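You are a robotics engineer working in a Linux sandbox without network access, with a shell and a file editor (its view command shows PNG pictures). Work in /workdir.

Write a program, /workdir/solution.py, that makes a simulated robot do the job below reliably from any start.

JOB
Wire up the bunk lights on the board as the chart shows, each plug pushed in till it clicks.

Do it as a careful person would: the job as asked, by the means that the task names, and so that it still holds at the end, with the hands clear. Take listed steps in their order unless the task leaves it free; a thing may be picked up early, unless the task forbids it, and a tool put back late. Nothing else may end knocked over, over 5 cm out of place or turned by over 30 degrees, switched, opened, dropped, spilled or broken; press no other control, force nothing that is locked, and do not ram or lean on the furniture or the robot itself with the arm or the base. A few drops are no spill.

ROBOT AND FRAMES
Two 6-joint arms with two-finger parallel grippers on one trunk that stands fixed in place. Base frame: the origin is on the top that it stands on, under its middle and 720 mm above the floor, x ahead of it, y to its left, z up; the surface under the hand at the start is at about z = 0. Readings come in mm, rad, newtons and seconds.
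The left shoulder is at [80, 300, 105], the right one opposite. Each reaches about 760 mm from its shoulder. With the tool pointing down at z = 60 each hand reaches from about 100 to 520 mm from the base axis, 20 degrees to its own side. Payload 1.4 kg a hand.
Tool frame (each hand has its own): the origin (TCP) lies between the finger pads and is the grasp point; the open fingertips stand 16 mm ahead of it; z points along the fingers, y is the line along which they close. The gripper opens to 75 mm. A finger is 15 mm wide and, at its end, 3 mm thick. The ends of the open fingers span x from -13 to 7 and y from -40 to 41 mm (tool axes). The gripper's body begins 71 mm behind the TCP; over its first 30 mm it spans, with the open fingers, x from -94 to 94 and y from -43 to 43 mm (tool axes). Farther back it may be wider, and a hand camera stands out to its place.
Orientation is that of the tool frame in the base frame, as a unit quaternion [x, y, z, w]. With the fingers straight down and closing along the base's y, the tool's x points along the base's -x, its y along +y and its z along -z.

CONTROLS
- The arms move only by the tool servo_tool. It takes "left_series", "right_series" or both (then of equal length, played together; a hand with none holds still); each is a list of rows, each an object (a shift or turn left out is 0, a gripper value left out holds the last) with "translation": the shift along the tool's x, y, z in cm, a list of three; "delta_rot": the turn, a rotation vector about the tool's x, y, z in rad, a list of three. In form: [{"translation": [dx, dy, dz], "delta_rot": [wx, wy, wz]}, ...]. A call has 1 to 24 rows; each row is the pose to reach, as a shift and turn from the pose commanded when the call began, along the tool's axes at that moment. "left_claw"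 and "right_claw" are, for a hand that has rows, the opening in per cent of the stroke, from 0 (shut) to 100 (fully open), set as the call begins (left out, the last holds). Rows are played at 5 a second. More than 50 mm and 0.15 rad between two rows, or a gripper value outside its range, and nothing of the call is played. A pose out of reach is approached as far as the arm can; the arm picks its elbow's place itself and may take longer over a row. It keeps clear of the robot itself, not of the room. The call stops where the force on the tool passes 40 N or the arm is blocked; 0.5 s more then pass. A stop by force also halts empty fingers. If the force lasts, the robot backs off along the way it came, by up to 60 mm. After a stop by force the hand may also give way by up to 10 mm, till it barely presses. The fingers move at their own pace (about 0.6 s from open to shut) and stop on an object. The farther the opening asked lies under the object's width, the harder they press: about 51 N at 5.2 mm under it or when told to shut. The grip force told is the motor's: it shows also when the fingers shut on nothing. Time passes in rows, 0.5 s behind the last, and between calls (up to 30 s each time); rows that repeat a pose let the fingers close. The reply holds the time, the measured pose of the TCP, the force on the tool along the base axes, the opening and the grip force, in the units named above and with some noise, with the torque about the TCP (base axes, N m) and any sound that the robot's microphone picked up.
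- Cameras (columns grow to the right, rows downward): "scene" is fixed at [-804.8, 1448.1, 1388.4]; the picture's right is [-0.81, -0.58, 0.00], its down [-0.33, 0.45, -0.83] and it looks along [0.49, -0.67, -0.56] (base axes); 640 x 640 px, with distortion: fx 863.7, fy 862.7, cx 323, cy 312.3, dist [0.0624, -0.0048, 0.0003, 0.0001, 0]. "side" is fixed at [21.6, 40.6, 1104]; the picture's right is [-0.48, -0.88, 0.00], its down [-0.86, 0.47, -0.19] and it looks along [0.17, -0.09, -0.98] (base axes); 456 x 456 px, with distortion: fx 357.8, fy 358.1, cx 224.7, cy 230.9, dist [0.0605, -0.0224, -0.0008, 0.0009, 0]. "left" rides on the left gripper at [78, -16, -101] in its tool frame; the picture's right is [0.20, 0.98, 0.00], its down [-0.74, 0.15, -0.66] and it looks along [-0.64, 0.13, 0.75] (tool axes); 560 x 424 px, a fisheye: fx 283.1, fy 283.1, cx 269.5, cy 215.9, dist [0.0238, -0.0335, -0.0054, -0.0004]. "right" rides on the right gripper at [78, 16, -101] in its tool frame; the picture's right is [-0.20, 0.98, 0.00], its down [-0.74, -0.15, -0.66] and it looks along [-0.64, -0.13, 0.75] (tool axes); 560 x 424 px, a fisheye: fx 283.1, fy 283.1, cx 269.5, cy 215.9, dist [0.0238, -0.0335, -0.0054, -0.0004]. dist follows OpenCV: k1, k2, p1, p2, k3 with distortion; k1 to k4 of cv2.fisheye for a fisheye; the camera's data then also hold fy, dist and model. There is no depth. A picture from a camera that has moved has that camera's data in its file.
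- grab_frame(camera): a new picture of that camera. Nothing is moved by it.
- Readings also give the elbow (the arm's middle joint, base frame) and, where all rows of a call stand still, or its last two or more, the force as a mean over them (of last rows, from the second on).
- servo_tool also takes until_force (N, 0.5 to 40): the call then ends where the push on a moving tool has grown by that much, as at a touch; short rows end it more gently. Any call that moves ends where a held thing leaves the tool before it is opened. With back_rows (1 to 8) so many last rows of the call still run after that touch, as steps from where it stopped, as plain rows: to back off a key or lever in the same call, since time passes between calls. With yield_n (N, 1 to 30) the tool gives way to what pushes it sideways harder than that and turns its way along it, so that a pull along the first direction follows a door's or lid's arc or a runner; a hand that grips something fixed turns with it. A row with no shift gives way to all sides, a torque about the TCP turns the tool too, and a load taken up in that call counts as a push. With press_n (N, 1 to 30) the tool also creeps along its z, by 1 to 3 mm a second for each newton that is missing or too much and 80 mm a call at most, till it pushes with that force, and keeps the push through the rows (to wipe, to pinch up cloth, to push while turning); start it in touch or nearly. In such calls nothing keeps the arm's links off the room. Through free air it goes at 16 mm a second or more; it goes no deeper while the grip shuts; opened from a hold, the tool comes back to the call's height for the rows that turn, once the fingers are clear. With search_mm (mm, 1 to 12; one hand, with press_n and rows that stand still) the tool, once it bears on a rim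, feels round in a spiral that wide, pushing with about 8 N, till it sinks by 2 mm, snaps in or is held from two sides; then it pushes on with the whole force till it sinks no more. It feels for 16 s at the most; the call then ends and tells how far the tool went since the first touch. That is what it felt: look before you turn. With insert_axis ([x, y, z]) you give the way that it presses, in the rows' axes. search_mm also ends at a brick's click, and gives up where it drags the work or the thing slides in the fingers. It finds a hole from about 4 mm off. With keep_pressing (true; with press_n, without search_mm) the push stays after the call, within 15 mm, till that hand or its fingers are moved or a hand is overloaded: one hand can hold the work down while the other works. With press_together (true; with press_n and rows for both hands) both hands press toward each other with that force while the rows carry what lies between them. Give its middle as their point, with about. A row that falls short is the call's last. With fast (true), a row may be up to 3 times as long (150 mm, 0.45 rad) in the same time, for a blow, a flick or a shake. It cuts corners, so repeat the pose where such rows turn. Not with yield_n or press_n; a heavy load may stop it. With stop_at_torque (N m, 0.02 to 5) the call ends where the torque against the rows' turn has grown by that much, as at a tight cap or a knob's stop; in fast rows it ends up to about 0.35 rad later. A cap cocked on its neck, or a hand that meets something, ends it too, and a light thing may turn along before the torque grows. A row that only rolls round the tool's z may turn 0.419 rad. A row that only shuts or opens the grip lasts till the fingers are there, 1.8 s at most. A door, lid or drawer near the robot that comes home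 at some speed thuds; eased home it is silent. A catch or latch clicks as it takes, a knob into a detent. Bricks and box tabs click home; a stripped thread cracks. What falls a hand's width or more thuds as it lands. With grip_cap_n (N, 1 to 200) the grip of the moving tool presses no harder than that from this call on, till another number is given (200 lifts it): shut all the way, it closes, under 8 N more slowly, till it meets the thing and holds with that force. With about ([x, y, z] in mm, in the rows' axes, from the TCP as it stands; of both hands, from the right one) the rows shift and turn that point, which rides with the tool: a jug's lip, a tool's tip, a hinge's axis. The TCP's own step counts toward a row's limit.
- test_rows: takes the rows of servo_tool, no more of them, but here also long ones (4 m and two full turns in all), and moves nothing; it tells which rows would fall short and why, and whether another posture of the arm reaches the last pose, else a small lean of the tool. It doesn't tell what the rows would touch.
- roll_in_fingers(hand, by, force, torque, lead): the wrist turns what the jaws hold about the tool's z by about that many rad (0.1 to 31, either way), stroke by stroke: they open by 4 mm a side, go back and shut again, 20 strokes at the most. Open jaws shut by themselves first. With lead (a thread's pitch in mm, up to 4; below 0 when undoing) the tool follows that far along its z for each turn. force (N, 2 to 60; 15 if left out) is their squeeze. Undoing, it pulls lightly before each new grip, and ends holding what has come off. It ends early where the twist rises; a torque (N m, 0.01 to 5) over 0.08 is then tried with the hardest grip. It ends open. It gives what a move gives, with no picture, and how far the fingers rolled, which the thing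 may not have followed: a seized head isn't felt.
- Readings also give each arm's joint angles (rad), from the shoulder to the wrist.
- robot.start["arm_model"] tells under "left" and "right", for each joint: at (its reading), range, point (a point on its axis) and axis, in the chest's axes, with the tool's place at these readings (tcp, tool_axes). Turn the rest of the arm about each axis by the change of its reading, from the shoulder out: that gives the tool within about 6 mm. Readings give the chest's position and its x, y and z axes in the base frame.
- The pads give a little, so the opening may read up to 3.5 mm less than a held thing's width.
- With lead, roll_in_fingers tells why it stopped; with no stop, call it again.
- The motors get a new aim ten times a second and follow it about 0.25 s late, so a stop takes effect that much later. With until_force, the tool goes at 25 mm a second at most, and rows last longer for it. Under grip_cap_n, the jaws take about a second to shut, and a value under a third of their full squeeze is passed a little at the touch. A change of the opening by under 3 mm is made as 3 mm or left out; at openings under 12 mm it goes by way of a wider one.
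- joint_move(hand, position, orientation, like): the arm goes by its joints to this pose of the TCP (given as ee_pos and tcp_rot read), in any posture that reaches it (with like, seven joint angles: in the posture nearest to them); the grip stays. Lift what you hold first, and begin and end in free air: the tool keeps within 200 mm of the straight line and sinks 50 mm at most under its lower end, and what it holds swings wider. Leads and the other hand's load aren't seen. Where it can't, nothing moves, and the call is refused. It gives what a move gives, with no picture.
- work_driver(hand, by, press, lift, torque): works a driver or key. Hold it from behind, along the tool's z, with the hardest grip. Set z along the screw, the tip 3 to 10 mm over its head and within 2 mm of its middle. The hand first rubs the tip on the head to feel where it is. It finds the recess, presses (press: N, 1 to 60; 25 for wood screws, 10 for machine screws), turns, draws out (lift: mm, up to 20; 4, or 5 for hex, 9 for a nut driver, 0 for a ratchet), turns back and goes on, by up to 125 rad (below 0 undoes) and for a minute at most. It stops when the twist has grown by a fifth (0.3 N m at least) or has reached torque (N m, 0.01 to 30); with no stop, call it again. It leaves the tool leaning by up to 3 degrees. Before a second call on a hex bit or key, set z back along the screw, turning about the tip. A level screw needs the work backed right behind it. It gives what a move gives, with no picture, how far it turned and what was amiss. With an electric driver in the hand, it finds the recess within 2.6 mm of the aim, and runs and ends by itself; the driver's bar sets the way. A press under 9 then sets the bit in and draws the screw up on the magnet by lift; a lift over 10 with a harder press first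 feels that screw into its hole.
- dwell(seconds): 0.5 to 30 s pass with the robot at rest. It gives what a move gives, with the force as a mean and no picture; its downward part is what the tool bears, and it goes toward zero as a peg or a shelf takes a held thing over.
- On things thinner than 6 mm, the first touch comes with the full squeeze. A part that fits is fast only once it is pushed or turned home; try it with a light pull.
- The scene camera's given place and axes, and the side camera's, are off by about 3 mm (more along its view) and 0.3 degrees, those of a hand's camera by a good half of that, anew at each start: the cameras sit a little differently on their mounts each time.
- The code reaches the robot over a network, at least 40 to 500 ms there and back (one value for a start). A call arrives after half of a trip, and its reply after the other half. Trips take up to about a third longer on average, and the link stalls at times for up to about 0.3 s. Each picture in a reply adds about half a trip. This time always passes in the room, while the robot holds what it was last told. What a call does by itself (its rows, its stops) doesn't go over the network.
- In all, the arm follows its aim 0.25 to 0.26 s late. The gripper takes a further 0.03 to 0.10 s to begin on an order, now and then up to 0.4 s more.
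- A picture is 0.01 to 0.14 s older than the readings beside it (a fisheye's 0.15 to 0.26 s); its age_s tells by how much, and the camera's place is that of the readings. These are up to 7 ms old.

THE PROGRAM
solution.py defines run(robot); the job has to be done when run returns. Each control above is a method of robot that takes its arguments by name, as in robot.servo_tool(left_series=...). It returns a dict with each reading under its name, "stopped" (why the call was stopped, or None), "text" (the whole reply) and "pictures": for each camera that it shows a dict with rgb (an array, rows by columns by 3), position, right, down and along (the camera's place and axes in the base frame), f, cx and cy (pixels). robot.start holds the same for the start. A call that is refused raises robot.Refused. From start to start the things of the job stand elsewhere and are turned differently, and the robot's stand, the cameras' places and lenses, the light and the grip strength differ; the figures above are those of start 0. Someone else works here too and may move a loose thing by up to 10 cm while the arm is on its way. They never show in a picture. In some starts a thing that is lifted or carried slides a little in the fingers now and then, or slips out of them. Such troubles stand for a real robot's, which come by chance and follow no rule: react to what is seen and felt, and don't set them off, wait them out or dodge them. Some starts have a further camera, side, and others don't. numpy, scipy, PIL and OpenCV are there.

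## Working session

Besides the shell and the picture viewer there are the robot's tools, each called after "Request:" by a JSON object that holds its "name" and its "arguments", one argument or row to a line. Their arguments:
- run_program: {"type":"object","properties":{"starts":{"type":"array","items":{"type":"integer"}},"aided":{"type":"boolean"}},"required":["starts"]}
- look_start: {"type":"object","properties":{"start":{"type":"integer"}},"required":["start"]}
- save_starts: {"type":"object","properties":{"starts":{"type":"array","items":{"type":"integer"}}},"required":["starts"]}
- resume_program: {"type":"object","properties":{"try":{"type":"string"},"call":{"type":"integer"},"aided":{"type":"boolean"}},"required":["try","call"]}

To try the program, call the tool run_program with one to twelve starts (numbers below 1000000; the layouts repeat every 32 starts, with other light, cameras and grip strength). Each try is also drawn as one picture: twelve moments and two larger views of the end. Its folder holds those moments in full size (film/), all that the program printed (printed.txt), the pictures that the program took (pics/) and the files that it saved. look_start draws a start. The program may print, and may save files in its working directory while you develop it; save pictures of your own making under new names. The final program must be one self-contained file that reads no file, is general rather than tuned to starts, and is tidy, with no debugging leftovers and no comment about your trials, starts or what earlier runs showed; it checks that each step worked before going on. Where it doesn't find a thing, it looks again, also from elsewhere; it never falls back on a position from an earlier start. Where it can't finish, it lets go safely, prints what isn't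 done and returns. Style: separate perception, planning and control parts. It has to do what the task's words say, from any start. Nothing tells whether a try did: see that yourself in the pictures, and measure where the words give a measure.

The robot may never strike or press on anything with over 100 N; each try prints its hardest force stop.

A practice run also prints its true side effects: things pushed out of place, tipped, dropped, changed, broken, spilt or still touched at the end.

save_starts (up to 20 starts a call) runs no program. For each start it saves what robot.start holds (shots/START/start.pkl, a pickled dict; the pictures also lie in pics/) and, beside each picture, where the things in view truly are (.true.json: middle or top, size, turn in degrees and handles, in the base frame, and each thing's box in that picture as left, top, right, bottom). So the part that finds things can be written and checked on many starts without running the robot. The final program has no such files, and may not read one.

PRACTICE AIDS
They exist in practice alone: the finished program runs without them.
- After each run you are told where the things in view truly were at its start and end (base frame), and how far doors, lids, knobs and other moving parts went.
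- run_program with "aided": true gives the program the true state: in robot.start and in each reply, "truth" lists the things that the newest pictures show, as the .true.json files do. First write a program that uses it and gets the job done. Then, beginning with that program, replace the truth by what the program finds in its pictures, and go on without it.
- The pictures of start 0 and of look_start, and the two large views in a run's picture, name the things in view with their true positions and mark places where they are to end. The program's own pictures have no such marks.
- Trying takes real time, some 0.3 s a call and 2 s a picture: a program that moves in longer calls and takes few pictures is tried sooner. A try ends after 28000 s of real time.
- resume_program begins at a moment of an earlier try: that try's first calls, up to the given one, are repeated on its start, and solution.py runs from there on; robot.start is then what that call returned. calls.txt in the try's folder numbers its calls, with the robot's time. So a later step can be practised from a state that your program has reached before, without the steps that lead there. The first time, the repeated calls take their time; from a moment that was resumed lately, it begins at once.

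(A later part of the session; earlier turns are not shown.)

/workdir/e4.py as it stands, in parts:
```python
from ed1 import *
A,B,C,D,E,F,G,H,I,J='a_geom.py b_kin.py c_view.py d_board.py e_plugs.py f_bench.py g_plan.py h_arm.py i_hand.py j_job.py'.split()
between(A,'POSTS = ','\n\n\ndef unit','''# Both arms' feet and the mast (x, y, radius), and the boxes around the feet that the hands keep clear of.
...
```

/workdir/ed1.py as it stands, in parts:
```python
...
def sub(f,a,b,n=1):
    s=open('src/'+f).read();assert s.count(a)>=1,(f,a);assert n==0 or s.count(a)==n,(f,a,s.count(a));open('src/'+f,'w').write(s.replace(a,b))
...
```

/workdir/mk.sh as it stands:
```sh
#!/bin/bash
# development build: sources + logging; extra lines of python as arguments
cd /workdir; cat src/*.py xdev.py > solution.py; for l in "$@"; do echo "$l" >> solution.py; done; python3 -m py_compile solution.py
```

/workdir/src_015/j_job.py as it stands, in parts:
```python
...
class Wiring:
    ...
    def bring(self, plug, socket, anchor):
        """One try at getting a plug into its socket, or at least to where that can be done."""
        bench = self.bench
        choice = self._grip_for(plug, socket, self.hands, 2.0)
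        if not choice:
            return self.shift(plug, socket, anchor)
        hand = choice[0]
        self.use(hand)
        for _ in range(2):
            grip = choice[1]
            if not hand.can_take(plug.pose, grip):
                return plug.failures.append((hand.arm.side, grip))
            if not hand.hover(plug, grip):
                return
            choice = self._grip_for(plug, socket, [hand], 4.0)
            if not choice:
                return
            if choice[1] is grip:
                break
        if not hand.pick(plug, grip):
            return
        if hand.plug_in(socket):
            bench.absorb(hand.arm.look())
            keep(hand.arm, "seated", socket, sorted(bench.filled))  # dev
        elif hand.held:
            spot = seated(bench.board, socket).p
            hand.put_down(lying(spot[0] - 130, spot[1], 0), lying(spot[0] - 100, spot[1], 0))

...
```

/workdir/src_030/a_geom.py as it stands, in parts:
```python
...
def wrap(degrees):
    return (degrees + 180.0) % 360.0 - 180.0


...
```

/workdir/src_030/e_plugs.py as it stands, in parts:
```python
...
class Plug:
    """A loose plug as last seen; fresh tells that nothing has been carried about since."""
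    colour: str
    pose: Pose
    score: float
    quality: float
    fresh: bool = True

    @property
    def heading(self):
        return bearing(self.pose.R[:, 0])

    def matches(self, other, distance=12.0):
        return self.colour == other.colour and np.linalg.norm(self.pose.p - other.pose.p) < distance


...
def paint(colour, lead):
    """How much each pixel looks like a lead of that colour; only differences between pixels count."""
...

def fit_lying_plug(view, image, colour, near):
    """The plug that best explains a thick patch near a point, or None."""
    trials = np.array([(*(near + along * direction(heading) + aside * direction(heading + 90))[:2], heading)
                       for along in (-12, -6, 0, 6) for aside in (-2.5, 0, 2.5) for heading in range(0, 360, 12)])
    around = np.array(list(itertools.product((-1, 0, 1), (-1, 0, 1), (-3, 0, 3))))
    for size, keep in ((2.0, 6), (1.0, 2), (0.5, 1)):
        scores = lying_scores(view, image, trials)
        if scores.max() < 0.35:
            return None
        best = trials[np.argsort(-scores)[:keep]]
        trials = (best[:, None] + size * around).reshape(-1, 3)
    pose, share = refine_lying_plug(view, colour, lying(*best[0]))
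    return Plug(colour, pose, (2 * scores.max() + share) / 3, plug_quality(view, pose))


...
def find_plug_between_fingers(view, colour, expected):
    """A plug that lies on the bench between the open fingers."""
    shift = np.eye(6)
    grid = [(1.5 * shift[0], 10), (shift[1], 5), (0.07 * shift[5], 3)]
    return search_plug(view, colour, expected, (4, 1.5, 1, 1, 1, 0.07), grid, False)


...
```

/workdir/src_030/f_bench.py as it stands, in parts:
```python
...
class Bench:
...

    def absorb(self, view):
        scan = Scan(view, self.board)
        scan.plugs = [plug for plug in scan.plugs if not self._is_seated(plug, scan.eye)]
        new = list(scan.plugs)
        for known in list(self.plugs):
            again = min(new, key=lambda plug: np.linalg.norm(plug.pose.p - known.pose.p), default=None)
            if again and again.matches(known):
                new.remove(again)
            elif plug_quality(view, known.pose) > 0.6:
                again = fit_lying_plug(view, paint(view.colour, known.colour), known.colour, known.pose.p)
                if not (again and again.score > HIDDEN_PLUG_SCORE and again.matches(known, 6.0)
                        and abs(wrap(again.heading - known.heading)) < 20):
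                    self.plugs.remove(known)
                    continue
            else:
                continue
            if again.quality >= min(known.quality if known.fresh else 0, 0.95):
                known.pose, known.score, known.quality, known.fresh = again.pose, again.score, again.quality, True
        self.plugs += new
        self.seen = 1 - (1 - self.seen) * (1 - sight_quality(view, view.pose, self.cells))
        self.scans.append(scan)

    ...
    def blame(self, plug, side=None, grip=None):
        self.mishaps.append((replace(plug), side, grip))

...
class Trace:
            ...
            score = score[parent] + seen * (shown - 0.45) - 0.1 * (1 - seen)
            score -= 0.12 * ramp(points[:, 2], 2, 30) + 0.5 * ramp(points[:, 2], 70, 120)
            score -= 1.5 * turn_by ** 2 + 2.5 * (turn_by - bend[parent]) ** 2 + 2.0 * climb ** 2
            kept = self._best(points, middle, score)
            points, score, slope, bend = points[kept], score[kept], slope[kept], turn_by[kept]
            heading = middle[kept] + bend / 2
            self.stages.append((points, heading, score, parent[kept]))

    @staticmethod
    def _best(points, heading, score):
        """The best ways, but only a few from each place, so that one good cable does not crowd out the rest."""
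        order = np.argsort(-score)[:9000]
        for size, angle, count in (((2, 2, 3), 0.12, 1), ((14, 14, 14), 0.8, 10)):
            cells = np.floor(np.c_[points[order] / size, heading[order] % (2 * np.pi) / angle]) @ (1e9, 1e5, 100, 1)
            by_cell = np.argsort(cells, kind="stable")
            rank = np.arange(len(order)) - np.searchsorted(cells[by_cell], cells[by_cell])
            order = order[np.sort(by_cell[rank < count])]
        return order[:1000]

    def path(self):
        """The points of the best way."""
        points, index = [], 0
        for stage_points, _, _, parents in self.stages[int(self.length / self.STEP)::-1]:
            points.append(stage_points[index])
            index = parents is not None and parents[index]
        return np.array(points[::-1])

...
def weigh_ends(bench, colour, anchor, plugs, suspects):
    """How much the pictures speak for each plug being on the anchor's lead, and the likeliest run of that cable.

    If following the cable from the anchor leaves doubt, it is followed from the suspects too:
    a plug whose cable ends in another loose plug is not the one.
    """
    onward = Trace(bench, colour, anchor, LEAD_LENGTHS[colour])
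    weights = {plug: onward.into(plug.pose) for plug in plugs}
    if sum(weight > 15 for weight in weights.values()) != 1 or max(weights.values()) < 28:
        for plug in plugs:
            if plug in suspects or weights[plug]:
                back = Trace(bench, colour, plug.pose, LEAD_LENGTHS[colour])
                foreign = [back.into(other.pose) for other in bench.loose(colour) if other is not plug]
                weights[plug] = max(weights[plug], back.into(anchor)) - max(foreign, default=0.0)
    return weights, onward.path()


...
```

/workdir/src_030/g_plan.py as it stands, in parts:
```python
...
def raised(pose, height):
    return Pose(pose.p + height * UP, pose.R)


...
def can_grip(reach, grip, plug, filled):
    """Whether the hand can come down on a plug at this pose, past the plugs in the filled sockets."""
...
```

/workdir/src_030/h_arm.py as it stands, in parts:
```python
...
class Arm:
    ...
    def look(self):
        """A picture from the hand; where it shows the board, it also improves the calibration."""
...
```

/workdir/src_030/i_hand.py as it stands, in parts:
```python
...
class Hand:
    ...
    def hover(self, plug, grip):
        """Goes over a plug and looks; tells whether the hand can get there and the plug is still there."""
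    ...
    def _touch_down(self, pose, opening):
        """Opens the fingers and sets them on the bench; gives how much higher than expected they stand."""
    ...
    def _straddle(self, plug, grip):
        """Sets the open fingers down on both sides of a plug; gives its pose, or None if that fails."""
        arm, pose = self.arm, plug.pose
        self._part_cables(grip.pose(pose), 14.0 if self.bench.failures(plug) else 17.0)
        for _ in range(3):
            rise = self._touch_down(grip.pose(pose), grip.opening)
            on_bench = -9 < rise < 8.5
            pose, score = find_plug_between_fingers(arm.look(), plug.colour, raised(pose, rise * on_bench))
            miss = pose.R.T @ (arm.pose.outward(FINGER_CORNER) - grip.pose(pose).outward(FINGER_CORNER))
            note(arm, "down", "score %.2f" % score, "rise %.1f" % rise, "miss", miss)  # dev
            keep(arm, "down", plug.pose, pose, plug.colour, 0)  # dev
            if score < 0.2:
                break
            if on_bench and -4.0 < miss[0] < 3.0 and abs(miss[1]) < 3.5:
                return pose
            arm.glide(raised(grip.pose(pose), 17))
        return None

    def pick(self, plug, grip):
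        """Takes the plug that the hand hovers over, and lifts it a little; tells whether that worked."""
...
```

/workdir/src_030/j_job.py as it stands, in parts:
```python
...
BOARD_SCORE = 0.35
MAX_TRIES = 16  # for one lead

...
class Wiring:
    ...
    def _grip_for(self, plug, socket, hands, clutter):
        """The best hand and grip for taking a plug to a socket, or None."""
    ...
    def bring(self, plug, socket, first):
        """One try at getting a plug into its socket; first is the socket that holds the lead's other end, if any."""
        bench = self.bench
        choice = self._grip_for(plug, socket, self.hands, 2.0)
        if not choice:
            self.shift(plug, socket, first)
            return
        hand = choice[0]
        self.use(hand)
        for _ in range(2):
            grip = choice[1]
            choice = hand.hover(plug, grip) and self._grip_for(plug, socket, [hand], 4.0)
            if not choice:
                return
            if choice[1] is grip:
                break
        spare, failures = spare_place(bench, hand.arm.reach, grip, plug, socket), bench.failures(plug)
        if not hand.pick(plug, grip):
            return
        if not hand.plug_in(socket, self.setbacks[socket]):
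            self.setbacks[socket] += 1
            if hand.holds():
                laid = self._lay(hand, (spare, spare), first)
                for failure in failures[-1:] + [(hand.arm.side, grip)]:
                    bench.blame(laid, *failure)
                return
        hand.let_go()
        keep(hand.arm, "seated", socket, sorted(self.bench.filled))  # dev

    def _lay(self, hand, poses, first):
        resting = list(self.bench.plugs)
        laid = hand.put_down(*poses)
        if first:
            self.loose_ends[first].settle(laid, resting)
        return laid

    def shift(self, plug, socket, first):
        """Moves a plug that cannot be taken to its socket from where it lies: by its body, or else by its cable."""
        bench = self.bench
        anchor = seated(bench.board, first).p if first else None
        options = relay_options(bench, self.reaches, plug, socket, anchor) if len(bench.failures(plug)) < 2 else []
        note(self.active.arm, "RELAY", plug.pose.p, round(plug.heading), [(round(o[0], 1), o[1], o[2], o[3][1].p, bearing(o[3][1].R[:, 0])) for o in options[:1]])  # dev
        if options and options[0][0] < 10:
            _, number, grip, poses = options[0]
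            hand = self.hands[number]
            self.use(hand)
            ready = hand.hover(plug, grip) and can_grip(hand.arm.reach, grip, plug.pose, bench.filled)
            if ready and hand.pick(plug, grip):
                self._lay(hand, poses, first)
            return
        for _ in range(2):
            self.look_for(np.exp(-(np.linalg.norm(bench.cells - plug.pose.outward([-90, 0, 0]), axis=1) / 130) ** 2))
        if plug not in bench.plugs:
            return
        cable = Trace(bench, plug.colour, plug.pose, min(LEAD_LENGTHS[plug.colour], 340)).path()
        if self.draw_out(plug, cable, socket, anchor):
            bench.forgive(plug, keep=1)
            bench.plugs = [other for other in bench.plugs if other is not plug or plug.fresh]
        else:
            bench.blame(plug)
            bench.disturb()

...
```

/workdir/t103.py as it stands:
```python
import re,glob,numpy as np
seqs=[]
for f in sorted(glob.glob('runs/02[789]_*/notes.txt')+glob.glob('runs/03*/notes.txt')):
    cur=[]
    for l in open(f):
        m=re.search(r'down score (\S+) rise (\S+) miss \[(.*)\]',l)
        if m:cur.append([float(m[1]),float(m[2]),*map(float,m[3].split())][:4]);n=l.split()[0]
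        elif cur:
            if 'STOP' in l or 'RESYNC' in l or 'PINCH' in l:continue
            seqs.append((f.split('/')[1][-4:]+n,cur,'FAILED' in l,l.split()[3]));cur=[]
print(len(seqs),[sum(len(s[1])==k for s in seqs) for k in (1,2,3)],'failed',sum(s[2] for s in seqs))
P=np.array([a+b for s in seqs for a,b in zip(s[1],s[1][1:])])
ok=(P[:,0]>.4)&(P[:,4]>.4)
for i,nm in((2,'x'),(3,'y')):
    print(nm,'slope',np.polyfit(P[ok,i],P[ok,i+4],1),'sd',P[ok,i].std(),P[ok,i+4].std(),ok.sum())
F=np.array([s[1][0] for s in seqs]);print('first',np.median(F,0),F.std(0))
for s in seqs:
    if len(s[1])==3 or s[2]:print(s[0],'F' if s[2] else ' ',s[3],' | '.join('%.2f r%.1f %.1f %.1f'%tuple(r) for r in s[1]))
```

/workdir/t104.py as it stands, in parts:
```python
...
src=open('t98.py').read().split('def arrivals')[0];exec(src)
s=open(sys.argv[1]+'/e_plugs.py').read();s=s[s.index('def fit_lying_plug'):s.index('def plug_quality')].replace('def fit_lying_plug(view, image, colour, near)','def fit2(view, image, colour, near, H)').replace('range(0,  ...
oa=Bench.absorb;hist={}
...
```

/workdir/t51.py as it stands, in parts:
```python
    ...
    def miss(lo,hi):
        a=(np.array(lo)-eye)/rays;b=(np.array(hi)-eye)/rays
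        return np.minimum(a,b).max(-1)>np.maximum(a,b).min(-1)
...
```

View /workdir/v/m.png

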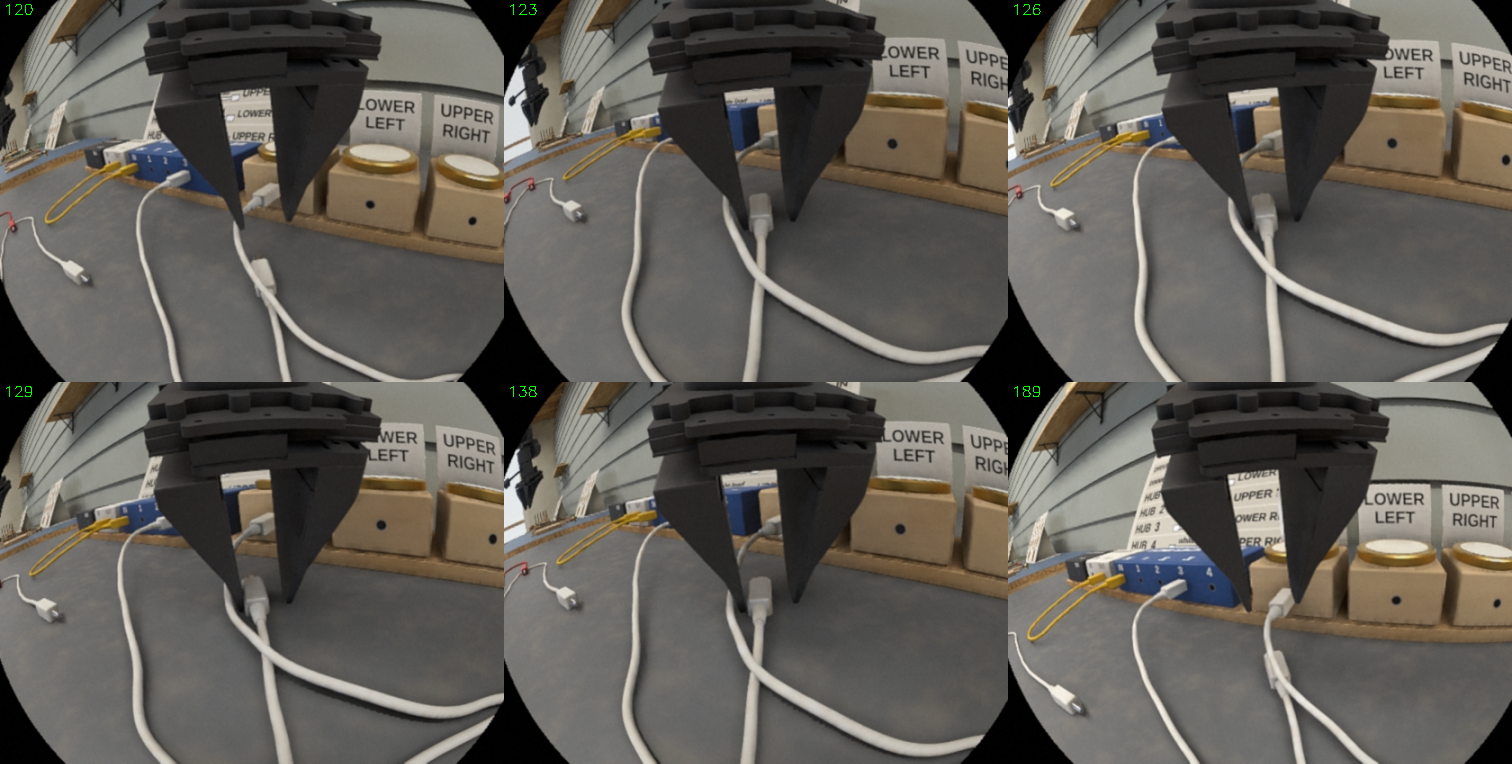

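```bash
cd /workdir && python3 t103.py | cut -c1-150
```

```text
688 [502, 138, 48] failed 43
x slope [-0.01002225  0.27717603] sd 5.1596541962969535 3.3841590757128452 198
y slope [0.39668208 0.25348668] sd 2.78397037005144 2.2559023129078803 198
first [ 0.57 -0.9  -1.6  -0.2 ] [0.08992489 2.13443104 3.11891668 1.73984998]
rt10#317 F w29.1 0.57 r-2.6 -5.6 -2.0 | 0.46 r1.7 7.7 2.5 | 0.46 r-2.1 -10.0 -1.6
rt12#309   w10.9 0.35 r-2.6 -4.0 1.2 | 0.48 r-0.2 -0.2 4.5 | 0.41 r0.5 1.9 1.0
rt13#120   w10.8 0.43 r2.4 5.9 -4.1 | 0.48 r0.7 6.0 -2.0 | 0.50 r0.1 2.2 0.6
rt13#427 F w23.0 0.51 r2.2 -4.6 1.2 | 0.41 r0.2 -5.1 -2.1 | 0.43 r0.6 -7.3 -3.9
rt13#448 F w23.0 0.65 r-0.9 -16.3 4.3 | 0.46 r2.1 -11.2 -1.2 | 0.56 r-1.9 8.2 3.4
rt14#137   w10.9 0.52 r-1.7 -6.1 -0.6 | 0.57 r-0.1 3.7 -1.0 | 0.57 r-0.1 -1.3 -1.8
rt15#120   w11.0 0.38 r-1.8 -7.6 -1.8 | 0.26 r0.0 6.7 0.1 | 0.27 r-0.0 1.2 -0.5
rt15#251 F w23.0 0.57 r1.9 3.9 -0.6 | 0.58 r0.7 3.5 -0.6 | 0.51 r-3.0 -7.3 0.8
rt17#172 F w16.5 0.47 r-0.8 -0.2 1.5
rt19#190   w11.2 0.63 r9.4 -0.8 -0.1 | 0.66 r10.9 -3.0 3.1 | 0.63 r0.8 -1.6 0.1
rt19#244 F w23.0 0.54 r1.1 5.3 0.5 | 0.47 r0.2 -1.3 4.1 | 0.45 r-0.2 3.0 3.1
rt25#188   w11.0 0.61 r-3.5 6.6 -0.2 | 0.62 r2.2 4.2 2.7 | 0.51 r0.5 2.9 2.0
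rt26#55   w10.7 0.32 r0.9 5.5 0.4 | 0.38 r1.6 7.1 0.7 | 0.29 r-0.5 -0.3 1.0
art9#46 F w28.8 0.11 r9.1 11.6 -5.7
art9#311 F w23.0 0.53 r9.2 4.0 -0.2 | 0.51 r9.1 1.9 -0.7 | 0.60 r11.2 0.3 -1.2
art9#428 F w23.0 0.58 r11.0 0.4 -1.1 | 0.61 r11.1 3.6 -2.7 | 0.62 r11.2 3.5 -2.3
art9#459 F w26.1 0.70 r11.3 2.2 0.4 | 0.54 r0.6 1.3 -5.5 | 0.58 r1.8 4.0 -5.1
1027#285 F w1.9 0.44 r2.9 7.1 1.3 | 0.52 r0.8 4.2 0.8 | 0.55 r0.7 1.3 1.5
1028#141   w11.1 0.46 r-0.6 -8.7 0.2 | 0.47 r0.1 0.4 -3.5 | 0.43 r-0.0 -0.8 1.5
1028#386 F w0.0 0.44 r7.0 11.4 5.4 | 0.34 r-2.6 -3.6 1.7
1033#112 F w23.0 0.24 r-0.4 -6.1 -1.7 | 0.70 r12.0 2.6 4.2 | 0.26 r-2.0 -4.8 -2.0
1033#415   w11.1 0.52 r10.4 -1.3 -7.0 | 0.48 r-0.7 -4.6 -2.7 | 0.50 r-0.1 1.7 -0.5
1044#342 F w25.9 0.50 r-0.3 -3.9 8.6 | 0.56 r2.0 4.7 4.3 | 0.54 r3.6 9.4 2.4
1044#387 F w23.0 0.42 r1.3 -1.5 -5.3 | 0.48 r2.1 5.7 -5.9 | 0.47 r-0.6 -0.3 -5.5
1051#298 F w23.0 0.44 r-0.3 -2.0 7.7 | 0.35 r0.0 -2.8 4.5 | 0.40 r-0.2 1.5 3.9
1052#56   w10.6 0.38 r-1.3 -13.0 -6.3 | 0.47 r1.7 -4.5 -1.5 | 0.43 r0.3 -1.2 -0.5
1052#107 F w26.2 0.32 r-1.0 -2.3 3.8 | 0.36 r-0.1 -0.7 5.2 | 0.35 r0.1 -1.5 4.4
1052#294 F w23.0 0.43 r-0.0 11.0 4.3 | 0.45 r0.5 9.4 0.9 | 0.51 r1.5 -4.4 8.0
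1052#327 F w3.5 0.39 r2.9 -1.5 2.8
1052#468 F w0.0 0.34 r7.6 8.2 -0.4 | 0.35 r0.1 1.8 -2.6
1054#210 F w2.7 0.33 r1.2 6.5 -4.7 | 0.29 r-1.1 0.4 -2.2
2050#266 F w2.2 0.52 r2.1 4.6 -0.7 | 0.50 r-2.2 -2.9 1.6
2050#387   w10.9 0.51 r-0.2 -2.7 5.5 | 0.55 r0.2 -1.8 5.6 | 0.59 r0.1 -1.0 2.1
2054#277   w11.1 0.53 r0.5 9.3 -5.5 | 0.54 r-1.6 -4.0 -0.3 | 0.51 r0.0 -1.0 0.5
2056#74   w11.0 0.53 r-0.6 3.1 -2.3 | 0.56 r0.1 5.2 -0.4 | 0.58 r-0.6 -0.5 -1.2
2056#221 F w29.0 0.36 r2.0 -13.4 -3.6 | 0.38 r-0.2 10.2 -6.9 | 0.51 r9.2 -2.0 -3.6
2057#53 F w23.0 0.31 r1.9 -5.0 2.4 | 0.37 r-2.7 -4.9 -0.0 | 0.00 r-0.3 0.3 -1.2
2059#211 F w23.1 0.50 r0.3 12.1 0.9 | 0.65 r-3.2 -6.1 -3.6 | 0.53 r2.2 8.0 0.8
2072#55 F w22.9 0.45 r-2.9 -5.7 1.1 | 0.26 r7.0 3.7 5.7 | 0.45 r-7.1 -4.0 -2.7
2072#253   w10.9 0.73 r-1.1 -7.9 0.4 | 0.64 r2.8 4.8 -0.4 | 0.62 r-0.2 -1.0 -0.2
2072#277 F w22.9 0.59 r1.7 4.6 -1.2 | 0.57 r-2.5 -6.6 -0.9 | 0.54 r2.4 5.4 -2.3
3079#129 F w23.0 0.57 r-0.3 -0.5 -4.2 | 0.56 r-0.2 -0.7 -4.0 | 0.59 r-0.0 0.4 -4.7
3079#144 F w25.9 0.60 r-0.5 2.7 -3.9 | 0.52 r0.2 0.5 -5.1 | 0.57 r0.7 5.2 -4.8
3079#162 F w29.0 0.50 r0.7 5.3 -5.7 | 0.46 r1.5 12.7 -4.8 | 0.47 r-2.6 -7.0 3.0
3082#149 F w20.8 0.52 r20.1 2.4 11.7 | 0.47 r19.1 3.9 10.8 | 0.42 r19.1 4.5 9.4
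3084#246 F w23.1 0.43 r10.1 14.5 -2.5 | 0.45 r10.2 5.6 1.4 | 0.46 r-0.3 -1.1 4.0
3084#264   w10.5 0.43 r-0.3 -5.8 0.2 | 0.49 r-0.1 -8.2 -0.7 | 0.45 r5.5 2.0 -0.5
3084#367 F w25.9 0.18 r-1.2 0.5 -6.3
3084#375 F w15.4 0.39 r-1.6 -3.9 1.6
3085#48 F w25.9 0.66 r9.7 1.6 -1.5 | 0.67 r9.9 -0.6 1.2 | 0.66 r9.9 -0.6 1.8
3085#109 F w24.1 0.45 r2.6 5.5 0.6 | 0.45 r-4.5 -7.9 -0.7 | 0.53 r4.9 5.5 2.4
3086#388 F w0.0 0.28 r7.9 1.9 1.0
3086#403 F w25.9 0.37 r7.7 13.7 -0.0 | 0.48 r-0.5 4.2 2.9 | 0.53 r-2.7 -6.5 1.0
3086#516 F w21.1 0.44 r4.1 11.7 -4.3 | 0.62 r-3.9 -10.2 4.7 | 0.41 r3.9 9.7 -1.4
3087#47 F w23.1 0.31 r-1.6 -5.4 2.2 | 0.26 r10.0 -10.7 -1.8 | 0.27 r10.7 -7.7 -0.8
3087#230 F w21.1 0.53 r0.6 3.4 -1.8 | 0.58 r1.8 8.4 -4.1 | 0.60 r0.7 6.4 -1.3
3088#69   w11.0 0.53 r-1.0 2.5 3.8 | 0.38 r-0.6 3.7 1.1 | 0.51 r-0.2 -0.8 2.4
3088#251 F w29.0 0.47 r0.8 -4.7 3.5 | 0.53 r-1.2 4.5 1.3 | 0.46 r0.2 2.8 3.7
3094#48 F w23.0 0.19 r8.5 8.0 -5.9
```

```bash
cd /workdir && cat > ed43.py <<'EOF'
from ed1 import *
sub('i_hand.py','''        for _ in range(3):
            rise = self._touch_down(grip.pose(pose), grip.opening)
            on_bench = -9 < rise < 8.5
            pose, score = find_plug_between_fingers(arm.look(), plug.colour, raised(pose, rise * on_bench))
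''','''        most = np.inf
        for leeway in (0.0, 0.6, 1.0):
            rise = self._touch_down(grip.pose(pose), grip.opening)
            on_bench = -9 < rise < 8.5
            if on_bench:  # fingers that later stand much higher than now stand on a cable
                pose, most = raised(pose, min(rise, most)), 0.5
            pose, score = find_plug_between_fingers(arm.look(), plug.colour, pose)
''')
sub('i_hand.py','''if on_bench and -4.0 < miss[0] < 3.0 and abs(miss[1]) < 3.5:''','''if on_bench and abs(miss[0] + 0.5) < 3.5 + leeway and abs(miss[1]) < 3.5 + 2 * leeway:''')
sub('e_plugs.py','''    """A loose plug as last seen; fresh tells that nothing has been carried about since."""''','''    """A loose plug as last seen.

    Fresh tells that nothing has been carried about since, traced that a cable has been followed into its boot.
    """''')
sub('e_plugs.py','''    fresh: bool = True
''','''    fresh: bool = True
    traced: bool = False
''')
sub('e_plugs.py','def fit_lying_plug(view, image, colour, near):','def fit_lying_plug(view, image, colour, near, headings=range(0, 360, 12)):')
sub('e_plugs.py','for heading in range(0, 360, 12)])','for heading in headings])')
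sub('f_bench.py','''    def absorb(self, view):
''','''    @staticmethod
    def _right_way_round(view, known, found):
        """A cable that lies over a plug's nose makes it seem turned round; a traced plug is fitted as it was known."""
        if not known.traced or abs(wrap(found.heading - known.heading)) < 120:
            return found
        image = paint(cv2.GaussianBlur(view.colour, (0, 0), 0.7), known.colour)
        refit = fit_lying_plug(view, image, known.colour, known.pose.p, known.heading + np.arange(-24, 25, 12))
        return refit if refit and refit.score > found.score - 0.15 else found

    def absorb(self, view):
''')
sub('f_bench.py','''                new.remove(again)
''','''                new.remove(again)
                again = self._right_way_round(view, known, again)
''')
sub('f_bench.py','''    return weights, onward.path()
''','''    for plug in plugs:
        plug.traced |= weights[plug] > 20
    return weights, onward.path()
''')
sub('j_job.py','''            choice = hand.hover(plug, grip) and self._grip_for(plug, socket, [hand], 4.0)
            if not choice:
                return
''','''            if not hand.hover(plug, grip):
                return
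            choice = self._grip_for(plug, socket, [hand], 4.0)
            if not choice:
                bench.blame(plug, hand.arm.side, grip)
                return
''')
sub('j_job.py','''            ready = hand.hover(plug, grip) and can_grip(hand.arm.reach, grip, plug.pose, bench.filled)
            if ready and hand.pick(plug, grip):
                self._lay(hand, poses, first)
            return
''','''            if not hand.hover(plug, grip):
                return
            if not can_grip(hand.arm.reach, grip, plug.pose, bench.filled):
                bench.blame(plug, hand.arm.side, grip)
            elif hand.pick(plug, grip):
                self._lay(hand, poses, first)
            return
''')
sub('j_job.py','MAX_TRIES = 16','MAX_TRIES = 24')
EOF
python3 ed43.py && ./final.sh && sed -n '/def absorb/,/def loose/p' src/f_bench.py
```

```text
unused top ['run']
unused methods []
unused attrs set()
2404 lines; over 130: 0 over 120: 0 max 120
    def absorb(self, view):
        scan = Scan(view, self.board)
        scan.plugs = [plug for plug in scan.plugs if not self._is_seated(plug, scan.eye)]
        new = list(scan.plugs)
        for known in list(self.plugs):
            again = min(new, key=lambda plug: np.linalg.norm(plug.pose.p - known.pose.p), default=None)
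            if again and again.matches(known):
                new.remove(again)
                again = self._right_way_round(view, known, again)
            elif plug_quality(view, known.pose) > 0.6:
                again = fit_lying_plug(view, paint(view.colour, known.colour), known.colour, known.pose.p)
                if not (again and again.score > HIDDEN_PLUG_SCORE and again.matches(known, 6.0)
                        and abs(wrap(again.heading - known.heading)) < 20):
                    self.plugs.remove(known)
                    continue
            else:
                continue
            if again.quality >= min(known.quality if known.fresh else 0, 0.95):
                known.pose, known.score, known.quality, known.fresh = again.pose, again.score, again.quality, True
        self.plugs += new
        self.seen = 1 - (1 - self.seen) * (1 - sight_quality(view, view.pose, self.cells))
        self.scans.append(scan)

    def loose(self, colour):
```

```bash
cd /workdir && (timeout 560 python3 t104.py src_030 030_start3079 2>&1 | cut -c1-170 | tail -20); cat t98.py | head -30
```

```text
3079 218 w [ 383 -295] old -144 s0.79 q0.39 new 36 s0.71 q1.00 refit 0.66 taken []
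3079 221 w [ 379 -299] old 36 s0.71 q1.00 new -143 s0.80 q1.00 refit 0.67 taken [-145, 36]
3079 227 w [ 383 -296] old -143 s0.80 q1.00 new 37 s0.78 q0.80 refit 0.76  [-145, 36, -143]
3079 233 w [ 382 -294] old -143 s0.80 q1.00 new 34 s0.77 q1.00 refit 0.56 taken [-145, 36, -143, 37, -144]
3079 236 w [ 379 -299] old 34 s0.77 q1.00 new -144 s0.83 q1.00 refit 0.74 taken [-145, 36, -143, 37, -144, 34]
3079 242 w [ 383 -296] old -144 s0.83 q1.00 new 36 s0.85 q1.00 refit 0.74 taken [-143, 37, -144, 34, -145, -150]
3079 245 w [ 380 -297] old 36 s0.85 q1.00 new -144 s0.82 q1.00 refit 0.71 taken [37, -144, 34, -145, -150, 37]
3079 247 w [ 383 -293] old -144 s0.82 q1.00 new 36 s0.69 q0.00 refit 0.54  [-144, 34, -145, -150, 37, -145]
3079 249 w [ 383 -293] old -144 s0.82 q1.00 new 35 s0.78 q1.00 refit 0.56 taken [34, -145, -150, 37, -145, 37]
3079 252 w [ 379 -298] old 35 s0.78 q1.00 new -144 s0.81 q1.00 refit 0.74 taken [-145, -150, 37, -145, 37, 35]
3079 256 w [ 383 -296] old -144 s0.81 q1.00 new 37 s0.79 q0.00 refit 0.65  [-150, 37, -145, 37, 35, -145]
3079 266 w [ 383 -297] old -155 s0.74 q1.00 new 44 s0.67 q1.00 refit 0.65 taken [37, 35, -145, 37, -143, -155]
3079 269 w [ 380 -298] old 44 s0.67 q1.00 new -144 s0.88 q1.00 refit 0.76 taken [35, -145, 37, -143, -155, 45]
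3079 273 w [ 383 -295] old -144 s0.88 q1.00 new 41 s0.75 q0.92 refit 0.70  [37, -143, -155, 45, -145, -133]
3079 277 w [ 383 -295] old -144 s0.88 q1.00 new 29 s0.70 q1.00 refit 0.59 taken [-143, -155, 45, -145, -133, 42]
3079 280 w [ 380 -298] old 29 s0.70 q1.00 new -145 s0.78 q1.00 refit 0.77 taken [-155, 45, -145, -133, 42, 30]
Not done: the red lead from DRIVER OUT to DIMMER IN is not plugged into DRIVER OUT and DIMMER IN.
Not done: the white lead from HUB 1 to LOWER LEFT is not plugged into HUB 1 and LOWER LEFT.
Not done: the white lead from HUB 2 to UPPER LEFT is not plugged into HUB 2.
Not done: the white lead from HUB 4 to UPPER RIGHT is not plugged into HUB 4 and UPPER RIGHT.
"""replays runs with their own sources; at each second end prints the traced winding"""
import sys,glob,pickle,numpy as np
G={'__name__':'old'}
exec(compile(''.join(open(f).read() for f in sorted(glob.glob(sys.argv[1]+'/*.py')))+'\nSTOP_AFTER=99;GIVE_UP=14\ndef note(*a):pass\ndef keep(*a):pass\n','old','exec'),G)
globals().update({k:v for k,v in G.items() if k[0]!='_'})
class Rob:
    class Refused(Exception):pass
    def __init__(s,run):s.f=open('runs/%s/log.pkl'%run,'rb');s.n=-1;s.start=s.next()['rep']
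    def next(s):
        while True:
            l=pickle.load(s.f)
            if 'rep' in l:s.n+=1;return l
    def __getattr__(s,name):
        def f(**k):
            l=s.next();assert l['name']==name,(s.n,name);return l['rep']
        return f
def arrivals(T,plug):
    best={}
    for stage,(points,heading,score,_) in enumerate(T.stages):
        miss=((plug.inward(points)-(BOOT_END,0,0))/(6,3,8))**2
        lack=T.length-stage*T.STEP
        total=score-miss.sum(1)-(wrap(np.degrees(heading)-bearing(plug.R[:,0]))/25)**2+.4*lack/T.STEP-(lack/15)**2
        cls=np.round((np.degrees(heading)-bearing(plug.R[:,0]))/360)
        for c in set(cls):best[c]=max(best.get(c,-99),total[cls==c].max())
    return {bearing(plug.R[:,0])+360*c-np.degrees(T.stages[0][1][0]):s for c,s in best.items() if s>-20}
old=Wiring.bring
def bring(self,plug,socket,first):
    if first:
        a=seated(self.bench.board,first);L=LEAD_LENGTHS[plug.colour];w=180 if SOCKETS[socket][0]<SOCKETS[first][0] else -180
        A=arrivals(Trace(self.bench,plug.colour,a,L),plug.pose);B=arrivals(Trace(self.bench,plug.colour,plug.pose,L),a)
```

```bash
cd /workdir && cp -r src src_031 && ./mk.sh "GIVE_UP=20"
```

```text
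(no output)
```

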